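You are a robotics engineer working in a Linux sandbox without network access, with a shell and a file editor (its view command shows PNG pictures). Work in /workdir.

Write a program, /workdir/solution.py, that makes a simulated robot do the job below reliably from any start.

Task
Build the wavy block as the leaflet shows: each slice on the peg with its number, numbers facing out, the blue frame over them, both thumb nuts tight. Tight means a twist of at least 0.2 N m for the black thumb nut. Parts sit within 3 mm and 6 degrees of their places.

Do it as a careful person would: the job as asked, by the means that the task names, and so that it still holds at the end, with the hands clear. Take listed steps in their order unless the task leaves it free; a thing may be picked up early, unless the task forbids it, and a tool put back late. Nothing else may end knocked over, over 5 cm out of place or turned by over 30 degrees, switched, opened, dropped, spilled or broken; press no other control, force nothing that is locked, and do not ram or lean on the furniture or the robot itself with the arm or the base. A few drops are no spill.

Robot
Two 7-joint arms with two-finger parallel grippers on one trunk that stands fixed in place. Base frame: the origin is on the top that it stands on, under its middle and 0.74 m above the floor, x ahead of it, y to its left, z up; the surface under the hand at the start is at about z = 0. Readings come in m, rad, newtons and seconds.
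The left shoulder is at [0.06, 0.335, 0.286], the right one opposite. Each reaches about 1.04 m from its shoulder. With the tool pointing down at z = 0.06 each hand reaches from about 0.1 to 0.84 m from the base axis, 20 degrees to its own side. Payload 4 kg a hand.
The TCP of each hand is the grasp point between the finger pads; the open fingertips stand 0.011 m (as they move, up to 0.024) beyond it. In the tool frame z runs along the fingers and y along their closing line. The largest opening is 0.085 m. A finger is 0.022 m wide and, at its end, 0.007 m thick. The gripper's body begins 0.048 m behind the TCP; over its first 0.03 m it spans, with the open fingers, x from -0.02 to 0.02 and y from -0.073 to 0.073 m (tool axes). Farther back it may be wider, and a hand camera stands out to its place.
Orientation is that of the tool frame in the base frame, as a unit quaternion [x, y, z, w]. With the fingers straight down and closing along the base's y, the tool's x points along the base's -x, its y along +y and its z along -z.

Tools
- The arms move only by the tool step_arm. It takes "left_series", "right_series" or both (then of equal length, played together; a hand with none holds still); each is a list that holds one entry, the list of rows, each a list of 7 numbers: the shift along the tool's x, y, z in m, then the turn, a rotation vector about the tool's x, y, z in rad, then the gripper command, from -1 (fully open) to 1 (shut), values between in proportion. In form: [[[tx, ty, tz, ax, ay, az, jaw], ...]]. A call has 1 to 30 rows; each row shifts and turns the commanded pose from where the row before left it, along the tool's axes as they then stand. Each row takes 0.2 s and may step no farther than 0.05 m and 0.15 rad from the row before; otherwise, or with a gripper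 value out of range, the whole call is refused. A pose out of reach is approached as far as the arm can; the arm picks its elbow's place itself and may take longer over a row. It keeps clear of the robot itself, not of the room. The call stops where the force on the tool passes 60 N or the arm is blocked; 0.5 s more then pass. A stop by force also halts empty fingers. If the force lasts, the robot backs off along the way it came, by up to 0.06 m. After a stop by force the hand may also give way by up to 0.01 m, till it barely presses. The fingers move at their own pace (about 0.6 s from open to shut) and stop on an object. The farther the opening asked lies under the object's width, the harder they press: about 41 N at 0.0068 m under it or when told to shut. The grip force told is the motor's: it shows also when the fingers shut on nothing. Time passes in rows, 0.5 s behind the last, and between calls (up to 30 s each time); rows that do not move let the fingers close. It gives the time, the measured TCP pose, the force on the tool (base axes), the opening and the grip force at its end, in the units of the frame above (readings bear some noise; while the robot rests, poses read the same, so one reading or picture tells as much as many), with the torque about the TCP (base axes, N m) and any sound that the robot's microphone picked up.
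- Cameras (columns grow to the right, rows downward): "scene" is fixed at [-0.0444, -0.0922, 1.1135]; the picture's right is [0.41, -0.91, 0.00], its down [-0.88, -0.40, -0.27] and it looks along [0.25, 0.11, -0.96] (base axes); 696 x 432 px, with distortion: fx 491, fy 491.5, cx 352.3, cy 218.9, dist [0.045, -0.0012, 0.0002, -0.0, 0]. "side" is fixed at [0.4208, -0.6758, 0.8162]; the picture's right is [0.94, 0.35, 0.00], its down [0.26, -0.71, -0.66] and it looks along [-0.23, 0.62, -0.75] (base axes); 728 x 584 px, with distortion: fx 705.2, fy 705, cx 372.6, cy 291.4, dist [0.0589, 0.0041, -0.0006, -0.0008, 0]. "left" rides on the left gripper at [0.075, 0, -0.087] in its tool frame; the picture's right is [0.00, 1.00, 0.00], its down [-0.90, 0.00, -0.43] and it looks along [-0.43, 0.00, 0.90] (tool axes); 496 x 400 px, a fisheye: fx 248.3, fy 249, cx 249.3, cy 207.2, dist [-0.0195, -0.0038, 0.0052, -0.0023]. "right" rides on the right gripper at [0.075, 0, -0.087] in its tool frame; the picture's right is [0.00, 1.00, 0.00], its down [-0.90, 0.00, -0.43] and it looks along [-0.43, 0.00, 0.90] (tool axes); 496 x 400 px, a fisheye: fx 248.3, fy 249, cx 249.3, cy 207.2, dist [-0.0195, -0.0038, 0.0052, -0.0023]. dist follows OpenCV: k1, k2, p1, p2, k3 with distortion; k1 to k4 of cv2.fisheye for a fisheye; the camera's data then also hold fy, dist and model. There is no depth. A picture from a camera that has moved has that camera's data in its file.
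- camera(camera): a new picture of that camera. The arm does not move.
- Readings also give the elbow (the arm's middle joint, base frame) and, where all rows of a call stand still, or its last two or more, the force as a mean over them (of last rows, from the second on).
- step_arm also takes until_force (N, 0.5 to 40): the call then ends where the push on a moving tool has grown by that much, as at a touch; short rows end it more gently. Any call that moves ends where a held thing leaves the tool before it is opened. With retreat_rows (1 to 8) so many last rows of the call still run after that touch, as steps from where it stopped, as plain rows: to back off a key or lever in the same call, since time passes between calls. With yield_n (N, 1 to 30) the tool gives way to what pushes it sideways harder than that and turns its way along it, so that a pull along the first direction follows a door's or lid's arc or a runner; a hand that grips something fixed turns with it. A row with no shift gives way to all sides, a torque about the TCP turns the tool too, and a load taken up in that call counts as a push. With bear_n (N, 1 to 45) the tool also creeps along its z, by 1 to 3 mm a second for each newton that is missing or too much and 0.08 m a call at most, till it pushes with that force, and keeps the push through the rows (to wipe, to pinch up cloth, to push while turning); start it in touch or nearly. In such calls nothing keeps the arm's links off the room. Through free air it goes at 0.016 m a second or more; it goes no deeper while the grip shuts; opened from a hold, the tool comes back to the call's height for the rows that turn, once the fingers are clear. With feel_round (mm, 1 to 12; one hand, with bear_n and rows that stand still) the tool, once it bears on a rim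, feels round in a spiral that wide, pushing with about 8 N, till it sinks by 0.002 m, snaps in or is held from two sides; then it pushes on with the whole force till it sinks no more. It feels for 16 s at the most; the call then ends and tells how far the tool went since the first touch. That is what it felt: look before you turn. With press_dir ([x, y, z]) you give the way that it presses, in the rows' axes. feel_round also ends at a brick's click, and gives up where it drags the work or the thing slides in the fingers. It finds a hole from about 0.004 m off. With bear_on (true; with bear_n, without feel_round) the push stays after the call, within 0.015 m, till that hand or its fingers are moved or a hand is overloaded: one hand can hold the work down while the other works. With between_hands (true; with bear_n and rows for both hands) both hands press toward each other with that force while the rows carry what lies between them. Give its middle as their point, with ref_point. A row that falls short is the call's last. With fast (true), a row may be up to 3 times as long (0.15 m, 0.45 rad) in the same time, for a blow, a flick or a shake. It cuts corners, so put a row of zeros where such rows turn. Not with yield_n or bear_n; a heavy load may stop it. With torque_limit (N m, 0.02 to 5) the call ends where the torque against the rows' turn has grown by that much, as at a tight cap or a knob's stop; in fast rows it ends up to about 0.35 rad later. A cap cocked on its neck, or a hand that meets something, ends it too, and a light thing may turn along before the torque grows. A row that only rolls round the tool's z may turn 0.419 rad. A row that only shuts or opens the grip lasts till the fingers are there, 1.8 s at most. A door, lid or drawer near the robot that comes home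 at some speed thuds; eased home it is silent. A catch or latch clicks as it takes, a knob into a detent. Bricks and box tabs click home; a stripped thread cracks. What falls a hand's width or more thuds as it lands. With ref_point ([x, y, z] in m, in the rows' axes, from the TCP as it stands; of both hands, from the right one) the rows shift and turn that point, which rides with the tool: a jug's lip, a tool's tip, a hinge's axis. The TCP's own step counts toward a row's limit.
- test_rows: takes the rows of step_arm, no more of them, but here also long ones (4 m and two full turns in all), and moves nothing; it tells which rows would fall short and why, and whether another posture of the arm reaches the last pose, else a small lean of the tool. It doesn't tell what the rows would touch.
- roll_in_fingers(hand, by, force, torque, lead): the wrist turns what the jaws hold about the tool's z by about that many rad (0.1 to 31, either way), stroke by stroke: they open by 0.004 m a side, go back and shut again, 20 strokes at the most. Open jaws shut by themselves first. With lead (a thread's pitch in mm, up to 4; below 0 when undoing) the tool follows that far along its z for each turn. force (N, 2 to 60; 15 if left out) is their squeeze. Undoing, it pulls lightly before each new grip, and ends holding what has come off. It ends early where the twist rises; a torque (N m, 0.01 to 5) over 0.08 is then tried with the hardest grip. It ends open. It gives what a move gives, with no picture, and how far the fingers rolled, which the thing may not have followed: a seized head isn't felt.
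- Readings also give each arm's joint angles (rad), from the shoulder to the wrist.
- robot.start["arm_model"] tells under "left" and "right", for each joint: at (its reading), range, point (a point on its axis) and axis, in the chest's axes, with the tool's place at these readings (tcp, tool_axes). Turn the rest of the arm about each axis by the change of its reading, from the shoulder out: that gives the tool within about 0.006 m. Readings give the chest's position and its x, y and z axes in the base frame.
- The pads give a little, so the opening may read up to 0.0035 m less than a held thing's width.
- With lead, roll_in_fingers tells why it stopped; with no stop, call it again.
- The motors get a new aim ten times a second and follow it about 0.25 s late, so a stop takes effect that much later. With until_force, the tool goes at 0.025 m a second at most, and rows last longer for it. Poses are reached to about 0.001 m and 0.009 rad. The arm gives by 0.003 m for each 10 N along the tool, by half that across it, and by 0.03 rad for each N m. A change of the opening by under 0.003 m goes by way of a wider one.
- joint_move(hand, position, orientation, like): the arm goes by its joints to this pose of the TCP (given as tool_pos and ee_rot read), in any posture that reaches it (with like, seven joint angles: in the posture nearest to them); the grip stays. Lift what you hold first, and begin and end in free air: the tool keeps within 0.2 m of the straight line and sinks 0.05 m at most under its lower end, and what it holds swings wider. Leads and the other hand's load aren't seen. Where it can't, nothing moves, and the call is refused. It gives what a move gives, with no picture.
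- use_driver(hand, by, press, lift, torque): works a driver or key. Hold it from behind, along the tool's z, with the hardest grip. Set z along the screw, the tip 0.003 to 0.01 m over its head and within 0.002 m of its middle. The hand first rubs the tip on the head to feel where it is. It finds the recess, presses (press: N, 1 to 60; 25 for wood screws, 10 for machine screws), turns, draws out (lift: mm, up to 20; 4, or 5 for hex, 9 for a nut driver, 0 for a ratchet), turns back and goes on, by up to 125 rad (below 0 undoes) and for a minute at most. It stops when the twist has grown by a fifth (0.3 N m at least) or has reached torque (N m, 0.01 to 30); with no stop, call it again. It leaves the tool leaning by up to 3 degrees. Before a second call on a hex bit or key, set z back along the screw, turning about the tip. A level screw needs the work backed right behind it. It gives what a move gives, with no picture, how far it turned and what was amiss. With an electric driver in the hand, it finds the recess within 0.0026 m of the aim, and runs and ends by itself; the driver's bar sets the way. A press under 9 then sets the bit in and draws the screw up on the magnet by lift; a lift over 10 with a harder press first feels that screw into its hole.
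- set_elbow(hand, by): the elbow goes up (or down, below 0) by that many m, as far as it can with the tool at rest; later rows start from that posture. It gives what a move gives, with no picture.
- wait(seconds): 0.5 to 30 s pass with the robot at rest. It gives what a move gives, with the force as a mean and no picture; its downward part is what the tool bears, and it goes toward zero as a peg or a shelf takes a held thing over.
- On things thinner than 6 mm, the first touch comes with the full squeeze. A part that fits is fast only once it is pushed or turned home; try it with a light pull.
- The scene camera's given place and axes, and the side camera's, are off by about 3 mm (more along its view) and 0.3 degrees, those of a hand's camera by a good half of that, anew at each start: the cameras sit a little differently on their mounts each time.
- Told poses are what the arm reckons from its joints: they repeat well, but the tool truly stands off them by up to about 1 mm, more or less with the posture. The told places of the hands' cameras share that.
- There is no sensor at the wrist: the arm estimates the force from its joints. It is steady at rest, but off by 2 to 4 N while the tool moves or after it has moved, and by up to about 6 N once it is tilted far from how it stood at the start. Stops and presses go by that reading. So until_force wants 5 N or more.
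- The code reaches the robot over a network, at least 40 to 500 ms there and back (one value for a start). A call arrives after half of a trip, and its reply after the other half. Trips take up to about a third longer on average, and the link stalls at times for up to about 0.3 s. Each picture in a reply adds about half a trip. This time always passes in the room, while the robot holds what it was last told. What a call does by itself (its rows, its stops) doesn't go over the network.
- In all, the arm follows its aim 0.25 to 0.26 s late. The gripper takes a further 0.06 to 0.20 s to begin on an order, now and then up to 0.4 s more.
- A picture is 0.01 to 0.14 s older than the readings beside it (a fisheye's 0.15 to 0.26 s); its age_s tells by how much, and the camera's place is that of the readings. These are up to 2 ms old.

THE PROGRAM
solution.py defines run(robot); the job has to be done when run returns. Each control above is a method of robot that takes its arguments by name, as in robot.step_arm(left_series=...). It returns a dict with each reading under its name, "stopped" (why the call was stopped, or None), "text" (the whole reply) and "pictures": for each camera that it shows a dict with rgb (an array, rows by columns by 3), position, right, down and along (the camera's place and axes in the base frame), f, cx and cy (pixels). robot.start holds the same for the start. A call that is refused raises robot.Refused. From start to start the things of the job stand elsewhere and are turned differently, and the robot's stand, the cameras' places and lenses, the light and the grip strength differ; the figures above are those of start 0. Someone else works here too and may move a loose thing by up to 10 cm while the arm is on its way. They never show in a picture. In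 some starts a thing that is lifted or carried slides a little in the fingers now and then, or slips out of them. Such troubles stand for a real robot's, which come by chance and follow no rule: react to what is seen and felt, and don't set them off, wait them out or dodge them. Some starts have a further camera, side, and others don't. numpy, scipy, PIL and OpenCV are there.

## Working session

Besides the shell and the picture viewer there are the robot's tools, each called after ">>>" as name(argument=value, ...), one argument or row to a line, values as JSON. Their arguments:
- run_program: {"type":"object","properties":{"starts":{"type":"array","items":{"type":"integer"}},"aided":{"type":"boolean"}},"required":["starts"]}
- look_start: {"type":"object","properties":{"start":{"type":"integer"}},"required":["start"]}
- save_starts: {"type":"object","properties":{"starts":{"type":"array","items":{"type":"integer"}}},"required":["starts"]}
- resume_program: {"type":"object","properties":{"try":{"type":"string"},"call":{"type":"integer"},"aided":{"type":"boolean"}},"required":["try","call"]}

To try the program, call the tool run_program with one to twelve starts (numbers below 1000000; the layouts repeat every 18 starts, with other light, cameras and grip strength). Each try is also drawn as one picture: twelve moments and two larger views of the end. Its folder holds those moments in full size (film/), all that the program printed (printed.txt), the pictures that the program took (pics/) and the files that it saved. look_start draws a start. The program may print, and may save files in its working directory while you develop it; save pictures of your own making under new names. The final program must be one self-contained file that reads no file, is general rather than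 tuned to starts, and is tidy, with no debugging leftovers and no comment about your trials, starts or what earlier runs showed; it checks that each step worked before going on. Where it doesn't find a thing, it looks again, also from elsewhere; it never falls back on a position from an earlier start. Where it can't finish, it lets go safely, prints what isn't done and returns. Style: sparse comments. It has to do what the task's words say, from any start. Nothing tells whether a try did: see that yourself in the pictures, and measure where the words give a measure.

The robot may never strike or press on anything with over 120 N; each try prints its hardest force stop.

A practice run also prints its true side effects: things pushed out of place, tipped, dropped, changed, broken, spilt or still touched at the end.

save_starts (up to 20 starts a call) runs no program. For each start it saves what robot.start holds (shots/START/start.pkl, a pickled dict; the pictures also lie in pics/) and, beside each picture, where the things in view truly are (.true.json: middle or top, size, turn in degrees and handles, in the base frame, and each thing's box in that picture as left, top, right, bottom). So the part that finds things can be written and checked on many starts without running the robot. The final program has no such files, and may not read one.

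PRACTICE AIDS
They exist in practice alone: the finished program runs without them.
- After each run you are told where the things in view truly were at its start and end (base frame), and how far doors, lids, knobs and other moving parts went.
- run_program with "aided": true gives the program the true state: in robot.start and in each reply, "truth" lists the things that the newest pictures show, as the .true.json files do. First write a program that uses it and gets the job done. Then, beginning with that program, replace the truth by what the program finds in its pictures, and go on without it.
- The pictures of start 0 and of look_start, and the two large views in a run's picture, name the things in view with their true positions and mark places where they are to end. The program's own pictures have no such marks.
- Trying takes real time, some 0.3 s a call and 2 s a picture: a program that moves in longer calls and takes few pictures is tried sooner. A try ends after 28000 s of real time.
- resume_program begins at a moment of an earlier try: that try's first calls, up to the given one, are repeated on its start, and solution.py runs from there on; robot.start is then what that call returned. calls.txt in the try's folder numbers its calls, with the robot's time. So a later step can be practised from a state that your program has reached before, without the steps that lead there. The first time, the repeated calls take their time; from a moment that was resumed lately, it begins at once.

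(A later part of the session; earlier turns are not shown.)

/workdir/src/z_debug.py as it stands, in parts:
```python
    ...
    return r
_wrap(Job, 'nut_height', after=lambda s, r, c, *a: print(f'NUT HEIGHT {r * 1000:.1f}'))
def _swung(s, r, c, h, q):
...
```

>>> run_program(
  starts=[66,67,68,69,70,71,72,73,74,75,76,77],
  aided=false,
)

```text
start 66: the program ran to its end; ended at 980 s after 339 calls; force stops 0; side effects: none; picture: runs/028_start66/film.png
truly, at the start (base frame, m): block slice middle [0.459, -0.458, 0.026], turned -174.0 degrees; block slice middle [0.096, 0.098, 0.022], turned 62.0 degrees; block slice middle [0.233, -0.343, 0.029], turned -95.0 degrees; block slice middle [0.401, 0.121, 0.034], turned -54.0 degrees; block slice middle [0.33, -0.497, 0.035], turned 86.0 degrees; block slice middle [0.136, -0.387, 0.034], turned -80.0 degrees; block slice middle [0.272, 0.088, 0.029], turned -180.0 degrees; block slice middle [0.484, 0.142, 0.027], turned 114.0 degrees; blue clamp frame middle [0.456, -0.105, 0.007], turned -90.0 degrees; black thumb nut middle [0.167, 0.177, 0.008], turned 48.0 degrees; black thumb nut middle [0.334, -0.443, 0.008], turned -53.0 degrees; filament spool middle [0.605, -0.61, 0.033], turned 90.0 degrees; leaflet middle [0.612, -0.172, 0.133], turned -91.0 degrees
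truly, at the end (base frame, m): block slice middle [0.29, -0.075, 0.037], turned -90.0 degrees; block slice middle [0.29, -0.094, 0.034], turned -90.0 degrees; block slice middle [0.29, -0.112, 0.04], turned -90.0 degrees; block slice middle [0.29, -0.13, 0.046], turned -90.0 degrees; block slice middle [0.29, -0.149, 0.047], turned -90.0 degrees; block slice middle [0.29, -0.168, 0.046], turned -90.0 degrees; block slice middle [0.29, -0.187, 0.041], turned -90.0 degrees; block slice middle [0.29, -0.205, 0.039], turned -90.0 degrees; blue clamp frame middle [0.289, -0.14, 0.027], turned -90.0 degrees; black thumb nut middle [0.29, -0.026, 0.041], turned 8.0 degrees; black thumb nut middle [0.29, -0.254, 0.042], turned -35.0 degrees; leaflet middle [0.612, -0.172, 0.133], turned -91.0 degrees; filament spool middle [0.605, -0.61, 0.033], turned 90.0 degrees
planning anew: the nut has moved
planning anew: the nut is not as it seemed
the block is built

start 67: the program ran to its end; ended at 940 s after 301 calls; force stops 0; side effects: none; picture: runs/028_start67/film.png
truly, at the start (base frame, m): block slice middle [0.104, -0.033, 0.026], turned 152.0 degrees; block slice middle [0.383, 0.329, 0.022], turned 102.0 degrees; block slice middle [0.133, 0.091, 0.029], turned -25.0 degrees; block slice middle [0.287, 0.328, 0.034], turned -86.0 degrees; block slice middle [0.368, -0.115, 0.035], turned 139.0 degrees; block slice middle [0.367, -0.205, 0.034], turned -71.0 degrees; block slice middle [0.313, 0.272, 0.029], turned 110.0 degrees; block slice middle [0.287, 0.468, 0.027], turned 6.0 degrees; blue clamp frame middle [0.43, 0.094, 0.007], turned 89.0 degrees; black thumb nut middle [0.425, 0.429, 0.008], turned -15.0 degrees; black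 thumb nut middle [0.287, -0.215, 0.008], turned -150.0 degrees; leaflet middle [0.628, 0.04, 0.133], turned -91.0 degrees; filament spool middle [0.605, -0.41, 0.033], turned 90.0 degrees
truly, at the end (base frame, m): block slice middle [0.29, 0.125, 0.038], turned -90.0 degrees; block slice middle [0.29, 0.106, 0.034], turned -90.0 degrees; block slice middle [0.29, 0.088, 0.041], turned -90.0 degrees; block slice middle [0.29, 0.069, 0.046], turned -90.0 degrees; block slice middle [0.29, 0.051, 0.047], turned -90.0 degrees; block slice middle [0.29, 0.032, 0.046], turned -90.0 degrees; block slice middle [0.29, 0.013, 0.041], turned -90.0 degrees; block slice middle [0.29, -0.005, 0.039], turned -90.0 degrees; blue clamp frame middle [0.291, 0.06, 0.027], turned 90.0 degrees; black thumb nut middle [0.29, -0.054, 0.041], turned 122.0 degrees; black thumb nut middle [0.29, 0.174, 0.042], turned 165.0 degrees; leaflet middle [0.628, 0.04, 0.133], turned -91.0 degrees; filament spool middle [0.605, -0.41, 0.033], turned 90.0 degrees
the block is built

start 68: the program ran to its end; ended at 1106 s after 335 calls; force stops 0; side effects: none; picture: runs/028_start68/film.png
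truly, at the start (base frame, m): block slice middle [0.283, -0.339, 0.026], turned -152.0 degrees; block slice middle [0.352, 0.339, 0.022], turned -55.0 degrees; block slice middle [0.226, -0.167, 0.029], turned -112.0 degrees; block slice middle [0.286, 0.237, 0.034], turned -44.0 degrees; block slice middle [0.477, -0.226, 0.035], turned -17.0 degrees; block slice middle [0.278, -0.225, 0.034], turned -109.0 degrees; block slice middle [0.041, 0.237, 0.029], turned 69.0 degrees; block slice middle [0.108, 0.122, 0.027], turned 156.0 degrees; blue clamp frame middle [0.376, 0.044, 0.007], turned -89.0 degrees; black thumb nut middle [0.428, 0.204, 0.008], turned 5.0 degrees; black thumb nut middle [0.377, -0.276, 0.008], turned -47.0 degrees; filament spool middle [0.555, -0.46, 0.033], turned 90.0 degrees; leaflet middle [0.556, 0.093, 0.133], turned -90.0 degrees
truly, at the end (base frame, m): block slice middle [0.24, 0.075, 0.038], turned -90.0 degrees; block slice middle [0.24, 0.056, 0.034], turned -90.0 degrees; block slice middle [0.24, 0.038, 0.04], turned -90.0 degrees; block slice middle [0.24, 0.019, 0.046], turned -90.0 degrees; block slice middle [0.24, 0.001, 0.047], turned -90.0 degrees; block slice middle [0.24, -0.018, 0.046], turned -89.0 degrees; block slice middle [0.24, -0.036, 0.041], turned -90.0 degrees; block slice middle [0.24, -0.055, 0.039], turned -90.0 degrees; blue clamp frame middle [0.241, 0.011, 0.027], turned -90.0 degrees; black thumb nut middle [0.24, 0.124, 0.042], turned -98.0 degrees; black thumb nut middle [0.24, -0.104, 0.041], turned 122.0 degrees; filament spool middle [0.555, 0.48, 0.033], turned 90.0 degrees; leaflet middle [0.556, 0.093, 0.133], turned -90.0 degrees
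the block is built

start 69: the program ran to its end; ended at 1076 s after 366 calls; force stops 0; side effects: none; picture: runs/028_start69/film.png
truly, at the start (base frame, m): block slice middle [0.36, -0.27, 0.026], turned 140.0 degrees; block slice middle [0.404, 0.415, 0.022], turned 171.0 degrees; block slice middle [0.123, -0.005, 0.029], turned -105.0 degrees; block slice middle [0.262, 0.351, 0.034], turned -68.0 degrees; block slice middle [0.165, -0.2, 0.035], turned 14.0 degrees; block slice middle [0.403, -0.131, 0.034], turned -101.0 degrees; block slice middle [0.151, 0.173, 0.029], turned 43.0 degrees; block slice middle [0.169, 0.444, 0.027], turned -30.0 degrees; blue clamp frame middle [0.427, 0.193, 0.007], turned -95.0 degrees; black thumb nut middle [0.269, 0.423, 0.008], turned -65.0 degrees; black thumb nut middle [0.307, -0.106, 0.008], turned 128.0 degrees; leaflet middle [0.612, 0.237, 0.133], turned -92.0 degrees; filament spool middle [0.605, -0.31, 0.033], turned 90.0 degrees
truly, at the end (base frame, m): block slice middle [0.29, 0.225, 0.038], turned -90.0 degrees; block slice middle [0.29, 0.206, 0.034], turned -90.0 degrees; block slice middle [0.29, 0.188, 0.041], turned -90.0 degrees; block slice middle [0.29, 0.169, 0.046], turned -90.0 degrees; block slice middle [0.29, 0.151, 0.047], turned -90.0 degrees; block slice middle [0.29, 0.132, 0.046], turned -90.0 degrees; block slice middle [0.29, 0.114, 0.041], turned -90.0 degrees; block slice middle [0.29, 0.095, 0.039], turned -90.0 degrees; blue clamp frame middle [0.291, 0.161, 0.027], turned -90.0 degrees; black thumb nut middle [0.29, 0.046, 0.041], turned 95.0 degrees; black thumb nut middle [0.29, 0.274, 0.042], turned 163.0 degrees; leaflet middle [0.612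, 0.237, 0.133], turned -92.0 degrees
the block is built

start 70: the program ran to its end; ended at 1014 s after 385 calls; force stops 0; side effects: none; picture: runs/028_start70/film.png
truly, at the start (base frame, m): block slice middle [0.156, -0.171, 0.026], turned -72.0 degrees; block slice middle [0.317, 0.34, 0.022], turned -177.0 degrees; block slice middle [0.286, -0.166, 0.029], turned -55.0 degrees; block slice middle [0.483, 0.305, 0.034], turned -90.0 degrees; block slice middle [0.47, -0.244, 0.035], turned 132.0 degrees; block slice middle [0.376, -0.266, 0.034], turned -94.0 degrees; block slice middle [0.157, 0.211, 0.029], turned 174.0 degrees; block slice middle [0.159, 0.021, 0.027], turned -119.0 degrees; blue clamp frame middle [0.432, 0.133, 0.007], turned -89.0 degrees; black thumb nut middle [0.225, 0.388, 0.008], turned -180.0 degrees; black thumb nut middle [0.141, -0.272, 0.008], turned 95.0 degrees; leaflet middle [0.614, 0.031, 0.133], turned -86.0 degrees; filament spool middle [0.605, -0.41, 0.033], turned 90.0 degrees
truly, at the end (base frame, m): block slice middle [0.29, 0.125, 0.038], turned -90.0 degrees; block slice middle [0.29, 0.106, 0.034], turned -90.0 degrees; block slice middle [0.29, 0.088, 0.041], turned -90.0 degrees; block slice middle [0.29, 0.069, 0.046], turned -90.0 degrees; block slice middle [0.29, 0.05, 0.047], turned -90.0 degrees; block slice middle [0.29, 0.032, 0.046], turned -90.0 degrees; block slice middle [0.29, 0.013, 0.041], turned -90.0 degrees; block slice middle [0.29, -0.005, 0.039], turned -90.0 degrees; blue clamp frame middle [0.291, 0.06, 0.027], turned -90.0 degrees; black thumb nut middle [0.29, 0.174, 0.042], turned -41.0 degrees; black thumb nut middle [0.29, -0.054, 0.041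], turned 65.0 degrees; leaflet middle [0.614, 0.031, 0.133], turned -86.0 degrees
setback: the slice slipped out of the fingers
setback: joint_move was refused: it found no way there; nothing moved
the block is built

start 71: the program ran to its end; ended at 964 s after 315 calls; force stops 0; side effects: none; picture: runs/028_start71/film.png
truly, at the start (base frame, m): block slice middle [0.152, -0.168, 0.026], turned 32.0 degrees; block slice middle [0.159, 0.323, 0.022], turned -50.0 degrees; block slice middle [0.326, -0.328, 0.029], turned -138.0 degrees; block slice middle [0.429, 0.301, 0.034], turned -84.0 degrees; block slice middle [0.289, -0.468, 0.035], turned -83.0 degrees; block slice middle [0.237, -0.28, 0.034], turned -91.0 degrees; block slice middle [0.123, 0.167, 0.029], turned 125.0 degrees; block slice middle [0.273, 0.176, 0.027], turned 98.0 degrees; blue clamp frame middle [0.436, -0.045, 0.007], turned -83.0 degrees; black thumb nut middle [0.243, 0.286, 0.008], turned -36.0 degrees; black thumb nut middle [0.407, -0.217, 0.008], turned -169.0 degrees; leaflet middle [0.614, -0.104, 0.133], turned -89.0 degrees; filament spool middle [0.605, -0.51, 0.033], turned 90.0 degrees
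truly, at the end (base frame, m): block slice middle [0.29, 0.025, 0.037], turned -90.0 degrees; block slice middle [0.29, 0.006, 0.034], turned -90.0 degrees; block slice middle [0.29, -0.012, 0.04], turned -90.0 degrees; block slice middle [0.29, -0.03, 0.046], turned -90.0 degrees; block slice middle [0.29, -0.049, 0.047], turned -90.0 degrees; block slice middle [0.29, -0.068, 0.046], turned -90.0 degrees; block slice middle [0.29, -0.086, 0.041], turned -90.0 degrees; block slice middle [0.29, -0.105, 0.039], turned -90.0 degrees; blue clamp frame middle [0.289, -0.04, 0.027], turned -90.0 degrees; black thumb nut middle [0.29, 0.074, 0.041], turned -49.0 degrees; black thumb nut middle [0.29, -0.154, 0.042], turned -101.0 degrees; leaflet middle [0.614, -0.104, 0.133], turned -89.0 degrees
the block is built

start 72: the program ran to its end; ended at 925 s after 323 calls; force stops 0; side effects: none; picture: runs/028_start72/film.png
truly, at the start (base frame, m): block slice middle [0.488, -0.202, 0.026], turned 75.0 degrees; block slice middle [0.113, 0.08, 0.022], turned -122.0 degrees; block slice middle [0.194, -0.174, 0.029], turned 64.0 degrees; block slice middle [0.347, 0.303, 0.034], turned -67.0 degrees; block slice middle [0.435, -0.287, 0.035], turned 168.0 degrees; block slice middle [0.281, -0.225, 0.034], turned -123.0 degrees; block slice middle [0.334, 0.42, 0.029], turned -28.0 degrees; block slice middle [0.202, 0.449, 0.027], turned 51.0 degrees; blue clamp frame middle [0.423, 0.06, 0.007], turned -88.0 degrees; black thumb nut middle [0.199, 0.213, 0.008], turned -46.0 degrees; black thumb nut middle [0.176, -0.241, 0.008], turned -80.0 degrees; leaflet middle [0.583, 0.048, 0.133], turned -90.0 degrees; filament spool middle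 [0.605, -0.41, 0.033], turned 90.0 degrees
truly, at the end (base frame, m): block slice middle [0.29, 0.125, 0.038], turned -90.0 degrees; block slice middle [0.29, 0.106, 0.034], turned -90.0 degrees; block slice middle [0.29, 0.088, 0.04], turned -90.0 degrees; block slice middle [0.29, 0.07, 0.046], turned -90.0 degrees; block slice middle [0.29, 0.051, 0.047], turned -90.0 degrees; block slice middle [0.29, 0.032, 0.046], turned -90.0 degrees; block slice middle [0.29, 0.014, 0.041], turned -90.0 degrees; block slice middle [0.29, -0.005, 0.039], turned -89.0 degrees; blue clamp frame middle [0.291, 0.06, 0.027], turned -90.0 degrees; black thumb nut middle [0.29, 0.174, 0.042], turned -171.0 degrees; black thumb nut middle [0.29, -0.054, 0.041], turned 148.0 degrees; leaflet middle [0.583, 0.048, 0.133], turned -90.0 degrees
the block is built

start 73: the program ran to its end; ended at 958 s after 309 calls; force stops 0; side effects: none; picture: runs/028_start73/film.png
truly, at the start (base frame, m): block slice middle [0.317, -0.319, 0.026], turned 64.0 degrees; block slice middle [0.304, 0.089, 0.022], turned 79.0 degrees; block slice middle [0.425, -0.516, 0.029], turned -24.0 degrees; block slice middle [0.404, 0.103, 0.034], turned -88.0 degrees; block slice middle [0.383, -0.428, 0.035], turned -91.0 degrees; block slice middle [0.159, -0.445, 0.034], turned -88.0 degrees; block slice middle [0.412, 0.227, 0.029], turned -82.0 degrees; block slice middle [0.076, 0.123, 0.027], turned 89.0 degrees; blue clamp frame middle [0.155, -0.125, 0.007], turned 84.0 degrees; black thumb nut middle [0.536, 0.098, 0.008], turned -160.0 degrees; black thumb nut middle [0.266, -0.549, 0.008], turned -50.0 degrees; filament spool middle [0.605, -0.61, 0.033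], turned 90.0 degrees; leaflet middle [0.604, -0.198, 0.133], turned -85.0 degrees
truly, at the end (base frame, m): block slice middle [0.29, -0.075, 0.037], turned -90.0 degrees; block slice middle [0.29, -0.093, 0.034], turned -90.0 degrees; block slice middle [0.29, -0.112, 0.04], turned -90.0 degrees; block slice middle [0.29, -0.131, 0.046], turned -89.0 degrees; block slice middle [0.29, -0.149, 0.047], turned -90.0 degrees; block slice middle [0.29, -0.167, 0.046], turned -90.0 degrees; block slice middle [0.29, -0.187, 0.041], turned -90.0 degrees; block slice middle [0.29, -0.205, 0.039], turned -89.0 degrees; blue clamp frame middle [0.29, -0.14, 0.027], turned 90.0 degrees; black thumb nut middle [0.29, -0.254, 0.042], turned -10.0 degrees; black thumb nut middle [0.29, -0.026, 0.041], turned 76.0 degrees; leaflet middle [0.604, -0.198, 0.133], turned -85.0 degrees; filament spool middle [0.605, -0.61, 0.033], turned 90.0 degrees
the block is built

start 74: the program ran to its end; ended at 887 s after 294 calls; force stops 0; side effects: none; picture: runs/028_start74/film.png
truly, at the start (base frame, m): block slice middle [0.517, -0.174, 0.026], turned 117.0 degrees; block slice middle [0.287, 0.278, 0.022], turned -82.0 degrees; block slice middle [0.216, -0.302, 0.029], turned 150.0 degrees; block slice middle [0.444, 0.398, 0.034], turned -80.0 degrees; block slice middle [0.162, 0.036, 0.035], turned -141.0 degrees; block slice middle [0.218, -0.151, 0.034], turned -111.0 degrees; block slice middle [0.324, 0.446, 0.029], turned 72.0 degrees; block slice middle [0.16, 0.144, 0.027], turned 172.0 degrees; blue clamp frame middle [0.424, 0.041, 0.007], turned -87.0 degrees; black thumb nut middle [0.066, 0.183, 0.008], turned 147.0 degrees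; black thumb nut middle [0.141, -0.229, 0.008], turned 115.0 degrees; leaflet middle [0.6, 0.098, 0.133], turned -84.0 degrees; filament spool middle [0.605, -0.41, 0.033], turned 90.0 degrees
truly, at the end (base frame, m): block slice middle [0.29, 0.125, 0.038], turned -89.0 degrees; block slice middle [0.29, 0.106, 0.034], turned -90.0 degrees; block slice middle [0.29, 0.088, 0.041], turned -90.0 degrees; block slice middle [0.29, 0.069, 0.046], turned -90.0 degrees; block slice middle [0.29, 0.051, 0.047], turned -90.0 degrees; block slice middle [0.29, 0.032, 0.046], turned -90.0 degrees; block slice middle [0.29, 0.013, 0.041], turned -90.0 degrees; block slice middle [0.29, -0.005, 0.039], turned -90.0 degrees; blue clamp frame middle [0.291, 0.06, 0.027], turned -90.0 degrees; black thumb nut middle [0.29, -0.054, 0.041], turned 98.0 degrees; black thumb nut middle [0.29, 0.174, 0.042], turned 166.0 degrees; leaflet middle [0.6, 0.098, 0.133], turned -84.0 degrees
the block is built

start 75: the program ran to its end; ended at 1230 s after 349 calls; force stops 0; side effects: none; picture: runs/028_start75/film.png
truly, at the start (base frame, m): block slice middle [0.408, -0.348, 0.026], turned -130.0 degrees; block slice middle [0.186, 0.343, 0.022], turned -140.0 degrees; block slice middle [0.167, -0.024, 0.029], turned -153.0 degrees; block slice middle [0.366, 0.319, 0.034], turned -81.0 degrees; block slice middle [0.577, -0.192, 0.035], turned -24.0 degrees; block slice middle [0.294, -0.239, 0.034], turned -91.0 degrees; block slice middle [0.277, 0.27, 0.029], turned 155.0 degrees; block slice middle [0.435, 0.152, 0.027], turned -97.0 degrees; blue clamp frame middle [0.399, -0.038, 0.007], turned -82.0 degrees; black thumb nut middle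 [0.391, 0.261, 0.008], turned -150.0 degrees; black thumb nut middle [0.255, -0.194, 0.008], turned -171.0 degrees; leaflet middle [0.607, 0.078, 0.133], turned -95.0 degrees; filament spool middle [0.605, -0.41, 0.033], turned 90.0 degrees
truly, at the end (base frame, m): block slice middle [0.29, 0.125, 0.038], turned -90.0 degrees; block slice middle [0.29, 0.107, 0.034], turned -90.0 degrees; block slice middle [0.29, 0.088, 0.041], turned -90.0 degrees; block slice middle [0.29, 0.07, 0.046], turned -91.0 degrees; block slice middle [0.29, 0.051, 0.047], turned -91.0 degrees; block slice middle [0.29, 0.032, 0.046], turned -91.0 degrees; block slice middle [0.29, 0.014, 0.041], turned -90.0 degrees; block slice middle [0.29, -0.005, 0.039], turned -90.0 degrees; blue clamp frame middle [0.291, 0.061, 0.027], turned -90.0 degrees; black thumb nut middle [0.29, 0.174, 0.042], turned -168.0 degrees; black thumb nut middle [0.29, -0.054, 0.041], turned 31.0 degrees; leaflet middle [0.607, 0.078, 0.133], turned -95.0 degrees
the block is built

start 76: the program ran to its end; ended at 995 s after 342 calls; force stops 0; side effects: none; picture: runs/028_start76/film.png
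truly, at the start (base frame, m): block slice middle [0.399, -0.209, 0.026], turned 142.0 degrees; block slice middle [0.141, 0.237, 0.022], turned -117.0 degrees; block slice middle [0.187, 0.071, 0.029], turned -69.0 degrees; block slice middle [0.464, 0.385, 0.034], turned -110.0 degrees; block slice middle [0.508, -0.213, 0.035], turned 168.0 degrees; block slice middle [0.253, -0.252, 0.034], turned -117.0 degrees; block slice middle [0.174, 0.356, 0.029], turned -60.0 degrees; block slice middle [0.34, 0.355, 0.027], turned 94.0 degrees; blue clamp frame middle [0.422, 0.152, 0.007], turned -82.0 degrees; black thumb nut middle [0.199, 0.299, 0.008], turned -71.0 degrees; black thumb nut middle [0.214, -0.178, 0.008], turned 76.0 degrees; filament spool middle [0.605, -0.41, 0.033], turned 90.0 degrees; leaflet middle [0.613, 0.073, 0.133], turned -86.0 degrees
truly, at the end (base frame, m): block slice middle [0.29, 0.125, 0.038], turned -90.0 degrees; block slice middle [0.29, 0.106, 0.034], turned -90.0 degrees; block slice middle [0.29, 0.088, 0.041], turned -90.0 degrees; block slice middle [0.29, 0.069, 0.046], turned -90.0 degrees; block slice middle [0.29, 0.051, 0.047], turned -90.0 degrees; block slice middle [0.29, 0.032, 0.046], turned -90.0 degrees; block slice middle [0.29, 0.014, 0.041], turned -90.0 degrees; block slice middle [0.29, -0.005, 0.039], turned -90.0 degrees; blue clamp frame middle [0.291, 0.059, 0.027], turned -90.0 degrees; black thumb nut middle [0.29, -0.054, 0.041], turned -93.0 degrees; black thumb nut middle [0.29, 0.174, 0.042], turned -67.0 degrees; leaflet middle [0.613, 0.073, 0.133], turned -86.0 degrees
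setback: the slice is caught on something
planning anew: the nut has moved
planning anew: the nut is not as it seemed
the block is built

start 77: the program ran to its end; ended at 958 s after 348 calls; force stops 0; side effects: none; picture: runs/028_start77/film.png
truly, at the start (base frame, m): block slice middle [0.195, -0.002, 0.026], turned 95.0 degrees; block slice middle [0.195, 0.109, 0.022], turned -119.0 degrees; block slice middle [0.428, -0.32, 0.029], turned -25.0 degrees; block slice middle [0.277, 0.373, 0.034], turned -70.0 degrees; block slice middle [0.264, -0.336, 0.035], turned -140.0 degrees; block slice middle [0.376, -0.203, 0.034], turned -130.0 degrees; block slice middle [0.2, 0.324, 0.029], turned -97.0 degrees; block slice middle [0.165, 0.189, 0.027], turned -20.0 degrees; blue clamp frame middle [0.417, 0.086, 0.007], turned -91.0 degrees; black thumb nut middle [0.348, 0.352, 0.008], turned 146.0 degrees; black thumb nut middle [0.238, -0.268, 0.008], turned -34.0 degrees; leaflet middle [0.588, 0.018, 0.133], turned -89.0 degrees; filament spool middle [0.605, -0.41, 0.033], turned 90.0 degrees
truly, at the end (base frame, m): block slice middle [0.29, 0.125, 0.038], turned -90.0 degrees; block slice middle [0.29, 0.106, 0.034], turned -90.0 degrees; block slice middle [0.29, 0.088, 0.041], turned -90.0 degrees; block slice middle [0.29, 0.07, 0.046], turned -90.0 degrees; block slice middle [0.29, 0.051, 0.047], turned -90.0 degrees; block slice middle [0.29, 0.032, 0.046], turned -90.0 degrees; block slice middle [0.29, 0.014, 0.041], turned -90.0 degrees; block slice middle [0.29, -0.005, 0.039], turned -90.0 degrees; blue clamp frame middle [0.291, 0.06, 0.027], turned -90.0 degrees; black thumb nut middle [0.29, 0.174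, 0.042], turned -53.0 degrees; black thumb nut middle [0.29, -0.054, 0.041], turned 116.0 degrees; leaflet middle [0.588, 0.018, 0.133], turned -89.0 degrees
planning anew: the nut has moved
the block is built
```

```bash
cd /workdir; grep -B16 -A14 "caught on" runs/028_start76/log.txt | cut -c1-230; for s in $(seq 66 77); do echo -n "$s: "; grep "roll_in_fingers\|NUT HEIGHT" runs/028_start$s/log.txt | sed -E "s/.*'torque': ([0-9.]+), 'by': ([0-9]+).*q7=[-0-9.]+ /\1\/\2:/; s/the twist at the wrist rose to the torque asked for.*/T/; s/.*about ([0-9.]+) N m.*/S\1/; s/NUT HEIGHT /H/; s/ ?\{'fingers.*/-/" | cut -c1-40 | tr '\n' ' '; echo; done
```

```text
PLAN slice7(0.174,0.355,-60) right [0.018  1.5708 0.     0.     0.     0.     0.02  ] final=False goal=[0.14 0.07] q=[ 1.4015  1.1203  0.      0.5175 -0.0052  1.4997 -0.8812] -> [ 1.3706  0.4446  0.      1.8902 -0.      0.8068  0.
   #176 329.7 joint_move left  p=[0.3618, 0.3739, 0.2751] F=[-0.9, -0.5, 0.6] w=0.0655 q7=0.63  
   #177 333.0 joint_move left  p=[0.1298, 0.5061, 0.3695] F=[-0.1, -0.4, 1.1] w=0.0655 q7=0.597  
   #178 334.0 step_arm right  p=[0.1787, -0.4777, 0.3685] F=[0.9, 0.9, 0.5] w=0.0418 q7=-2.545  
   #179 337.6 joint_move right  p=[0.5273, -0.2077, 0.3467] F=[0.8, -0.9, -0.1] w=0.0418 q7=-1.719  
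   #180 341.3 joint_move right  p=[0.173, 0.3549, 0.1381] F=[0.6, 0.6, 0.3] w=0.0418 q7=-0.885  
   picture p067 right (#181) cpu=46
     follow slice7(0.173,0.355,-60) moved [0.2 -0.4 -0.1 | 0.1 -0.1 -0.3] there=True doubt=-1.14 support 0.83
   #182 343.1 step_arm right  p=[0.1737, 0.354, 0.0882] F=[1.3, 0.5, 0.8] w=0.0418 q7=-0.885  
   picture p068 right (#183) cpu=47
     follow slice7(0.173,0.355,-60) moved [-0.2 -0.2 0.1 | 0.0 0.0 0.4] there=True doubt=-1.14 support 0.80
   #184 345.4 step_arm right {'until_force': 10} p=[0.1733, 0.354, 0.0473] F=[0.9, 1.1, 0.7] w=0.0418 q7=-0.885  
   picture p069 right (#185) cpu=47
     follow slice7(0.173,0.354,-60) moved [0.3 -0.3 -0.2 | 0.1 0.0 -0.1] there=True doubt=-1.14 support 0.75
   #186 346.5 step_arm right  p=[0.1738, 0.3542, 0.0481] F=[1.1, 1.2, 0.1] w=0.018 q7=-0.885  
   #187 347.8 step_arm right  p=[0.1727, 0.3541, 0.1317] F=[1.0, -0.5, 0.2] w=0.018 q7=-0.887  {'right hand out of reach, approached as far as the arm can': 'row 3 (row 3: the arm would meet the other arm; short by 0.006 m and 0.0
setback: the slice is caught on something
   #188 351.2 joint_move right  p=[0.3415, 0.1798, 0.1646] F=[0.2, 0.0, 0.2] w=0.018 q7=-0.113  
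   #189 353.5 joint_move right  p=[0.1397, 0.0699, 0.1386] F=[1.6, 1.2, 0.5] w=0.018 q7=0.182  
   picture p070 right (#190) cpu=47
     grip True off nominal [-0.1 0.4 0.3 | 0.4 -0.1 -0.7] support 0.71 fits 1
   #191 355.4 step_arm right  p=[0.1404, 0.07, 0.0631] F=[1.3, 0.3, 2.3] w=0.018 q7=0.199  
   picture p071 right (#192) cpu=48
     grip True off nominal [-0.0 0.4 0.4 | 0.5 -0.0 -0.5] support 0.83 fits 1
   #193 356.3 step_arm right  p=[0.1403, 0.0701, 0.0565] F=[1.4, 0.0, 1.9] w=0.018 q7=0.199  
   #194 357.9 step_arm right {'until_force': 6} p=[0.1399, 0.0699, 0.048] F=[0.5, -1.1, 2.5] w=0.018 q7=0.197 stopped in row 4 (right hand): TOUCH's line, as far along as the tool got 
   #195 359.0 step_arm right  p=[0.1399, 0.0699, 0.0479] F=[0.7, -0.7, 1.9] w=0.0317 q7=0.197  
   #196 360.4 step_arm right  p=[0.14, 0.0704, 0.1385] F=[0.5, -0.1, 0.6] w=0.0317 q7=0.192  
PLAN slice7(0.140,0.070,0) right [0.052 0.    0.    0.    0.    0.    0.02 ] final=True goal=[0.2892 0.0126] q=[ 1.3586  0.462   0.      1.8981 -0.      0.7815 -1.3586] -> [ 0.9714  0.4402  0.      1.8865 -0.0005  0.8148 -2.547 ]
   #197 361.6 step_arm right  p=[0.1399, 0.0701, 0.1378] F=[1.0, 0.4, 0.2] w=0.0742 q7=0.192  
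   #198 366.9 joint_move right  p=[0.145, 0.0702, 0.1295] F=[1.0, 1.0, 1.7] w=0.0742 q7=-1.351  
66: 0.3/31:- 0.3/31:- 0.3/31:T H-0.5 0.4/4:- 0.3/4:T 0.3/31:- 0.3/31:- 0.3/31:T H1.0 0.4/4:- 0.3/4:T 
67: 0.3/31:- 0.3/31:- 0.3/31:T H0.0 0.4/4:T 0.3/31:- 0.3/31:- 0.3/31:T H1.5 0.4/4:T 
68: 0.3/31:- 0.3/31:- 0.3/31:T H0.5 0.4/4:T 0.3/31:- 0.3/31:- 0.3/31:T H1.0 0.4/4:- 0.3/4:T 
69: 0.3/31:- 0.3/31:- 0.3/31:T H0.5 0.4/4:T 0.3/31:- 0.3/31:- 0.3/31:T H1.5 0.4/4:T 
70: 0.3/31:- 0.3/31:- 0.3/31:T H0.5 0.4/4:T 0.3/31:- 0.3/31:- 0.3/31:T H1.0 0.4/4:T 
71: 0.3/31:- 0.3/31:- 0.3/31:T H1.0 0.4/4:T 0.3/31:- 0.3/31:- 0.3/31:T H1.0 0.4/4:T 
72: 0.3/31:- 0.3/31:- 0.3/31:T H0.5 0.4/4:T 0.3/31:- 0.3/31:- 0.3/31:T H1.0 0.4/4:T 
73: 0.3/31:- 0.3/31:- 0.3/31:T H1.0 0.4/4:T 0.3/31:- 0.3/31:- 0.3/31:T H1.0 0.4/4:T 
74: 0.3/31:- 0.3/31:- 0.3/31:T H0.5 0.4/4:T 0.3/31:- S0.24 H1.5 0.4/4:T 
75: 0.3/31:- 0.3/31:- 0.3/31:T H0.5 0.4/4:- 0.3/4:- 0.3/4:- 0.3/31:- S0.18 H2.0 0.4/4:- 0.3/4:- 0.3/4:- 0.3/31:T H1.5 0.4/4:- 0.3/4:T 
76: 0.3/31:- 0.3/31:- 0.3/31:T H-0.5 0.4/4:T 0.3/31:- 0.3/31:- 0.3/31:T H1.5 0.4/4:T 
77: 0.3/31:- 0.3/31:- 0.3/31:T H0.5 0.4/4:T 0.3/31:- 0.3/31:- 0.3/31:T H1.0 0.4/4:T 
```

```bash
cd /workdir; ls; cat build.sh; wc -l src/*.py; grep -n "roll_in_fingers" runs/028_start75/log.txt | cut -c1-400
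```

```text
ba1.pkl
ba1.py
ba2.pkl
ba2.py
build.sh
cases.py
dev.py
drops.py
e1.py
e2.py
e3.py
e4.py
e5.py
e6.py
e7.py
ed.py
exp1.py
exp10.py
exp11.py
exp11c.py
exp2.py
exp3.py
exp3m.py
exp4.py
exp5.py
exp6.py
exp7.py
exp8.py
exp9.py
exp_lib.py
exp_resume.py
final_026.py
ident.pkl
lib0.py
located.pkl
mont.py
nut62.pkl
o1.txt
o2.txt
old
pics
raw.py
runs
shots
solution.py
src
src_bak1
src_bak2
src_bak3
src_bak4
src_bak5
src_bak6
src_bak7
src_bak8
st1.py
start0
t1.py
t10.py
t11.py
t12.py
t13.py
t13.txt
t14.py
t15.py
t16.py
t17.py
t18.py
t19.py
t2.py
t20.py
t21.py
t22.py
t23.py
t24.py
t25.py
t26.py
t27.py
t28.py
t29.py
t3.py
t30.py
t31.py
t32.py
t33.py
t34.py
t35.py
t36.py
t37.py
t38.py
t39.py
t4.py
t40.py
t41.py
t42.py
t43.py
t44.py
t45.py
t46.py
t47.py
t48.py
t49.py
t5.py
t50.py
t51.py
t52.py
t53.py
t54.py
t55.py
t56.py
t57.py
t6.py
t7.py
t8.py
t9.py
v
#!/bin/bash
# build.sh [final] | build.sh dev | build.sh exp file
cd /workdir
python3 - "$@" <<'PY'
import sys,glob
a=sys.argv[1:]
fs=sorted(glob.glob('src/[a-y]_*.py'))
if a[0] in('dev','exp'): fs+=['src/z_debug.py']
if a[0]=='exp': fs+=a[1:]
open('solution.py','w').write('\n\n'.join(open(f).read().rstrip('\n')+'\n' for f in fs))
PY
python3 -c "exec(open('solution.py').read())" && wc -l solution.py
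   152 src/a_core.py
   133 src/b_arm.py
   171 src/c_shapes.py
   205 src/d_fit.py
   116 src/e_find.py
   232 src/f_scene.py
   122 src/f_tumbled.py
   292 src/g_rig.py
   218 src/h_plan.py
   471 src/i_job.py
    91 src/z_debug.py
  2203 total
482:   #288 599.9 roll_in_fingers left {'torque': 0.3, 'by': 31, 'force': 20, 'lead': 1.0} p=[0.29, -0.0539, 0.0614] F=[-1.1, 0.6, 1.1] w=0.0384 q7=2.806  {'fingers rolled': 14.137, 'strokes': 6}
484:   #290 672.1 roll_in_fingers left {'torque': 0.3, 'by': 31, 'force': 20, 'lead': 1.0} p=[0.2897, -0.0543, 0.0618] F=[-0.6, 0.6, -0.6] w=0.0384 q7=2.826  {'fingers rolled': 15.708, 'strokes': 6}
486:   #292 733.1 roll_in_fingers left {'torque': 0.3, 'by': 31, 'force': 20, 'lead': 1.0} p=[0.2902, -0.0538, 0.0634] F=[-0.3, 1.7, 0.8] w=0.0391 q7=0.12 the twist at the wrist rose to the torque asked for {'fingers rolled': 7.837, 'strokes': 6}
491:   #295 756.2 roll_in_fingers left {'torque': 0.4, 'by': 4, 'force': 60} p=[0.2895, -0.054, 0.0624] F=[-0.5, 0.3, 0.6] w=0.0394 q7=0.747  {'fingers rolled': 3.997, 'strokes': 3}
493:   #297 790.0 roll_in_fingers left {'torque': 0.3, 'by': 4, 'force': 60} p=[0.2904, -0.0538, 0.0611] F=[-0.8, -0.3, 1.5] w=0.0381 q7=1.463  {'fingers rolled': 3.997, 'strokes': 4}
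495:   #299 824.9 roll_in_fingers left {'torque': 0.3, 'by': 4, 'force': 60} p=[0.29, -0.0541, 0.0614] F=[-0.5, -0.5, 0.8] w=0.0391 q7=2.367  {'fingers rolled': 3.997, 'strokes': 4}
531:   #324 935.6 roll_in_fingers right {'torque': 0.3, 'by': 31, 'force': 20, 'lead': 1.0} p=[0.2897, 0.174, 0.062] F=[0.8, 0.2, -0.6] w=0.0388 q7=-2.948  {'fingers rolled': 13.788, 'strokes': 5}
533:   #326 1015.9 roll_in_fingers right {'torque': 0.3, 'by': 31, 'force': 20, 'lead': 1.0} p=[0.2897, 0.1741, 0.0633] F=[1.1, 0.3, -1.5] w=0.0394 q7=-1.45 it turns too hard, or the strokes slip, at about 0.18 N m {'fingers rolled': 13.422, 'strokes': 7}
538:   #329 1043.1 roll_in_fingers right {'torque': 0.4, 'by': 4, 'force': 60} p=[0.2902, 0.1743, 0.0602] F=[1.3, 0.9, -1.2] w=0.0388 q7=-2.143  {'fingers rolled': 3.997, 'strokes': 3}
540:   #331 1088.8 roll_in_fingers right {'torque': 0.3, 'by': 4, 'force': 60} p=[0.2899, 0.1751, 0.0618] F=[0.3, -0.5, -0.4] w=0.0388 q7=-3.065  {'fingers rolled': 3.997, 'strokes': 5}
542:   #333 1123.2 roll_in_fingers right {'torque': 0.3, 'by': 4, 'force': 60} p=[0.2898, 0.174, 0.0614] F=[1.5, -0.4, -2.5] w=0.0388 q7=-1.206  {'fingers rolled': 3.997, 'strokes': 3}
548:   #339 1176.5 roll_in_fingers right {'torque': 0.3, 'by': 31, 'force': 20, 'lead': 1.0} p=[0.2905, 0.1732, 0.0647] F=[0.1, 0.3, -2.1] w=0.0388 q7=-1.794 the twist at the wrist rose to the torque asked for {'fingers rolled': 7.33, 'strokes': 4}
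553:   #342 1201.0 roll_in_fingers right {'torque': 0.4, 'by': 4, 'force': 60} p=[0.2906, 0.1785, 0.0621] F=[1.3, 1.4, -1.5] w=0.0391 q7=-2.674  {'fingers rolled': 3.997, 'strokes': 2}
555:   #344 1226.3 roll_in_fingers right {'torque': 0.3, 'by': 4, 'force': 60} p=[0.2902, 0.175, 0.0607] F=[0.9, 0.5, -0.6] w=0.0394 q7=0.154 the twist at the wrist rose to the torque asked for {'fingers rolled': 0.314, 'strokes': 2}
```

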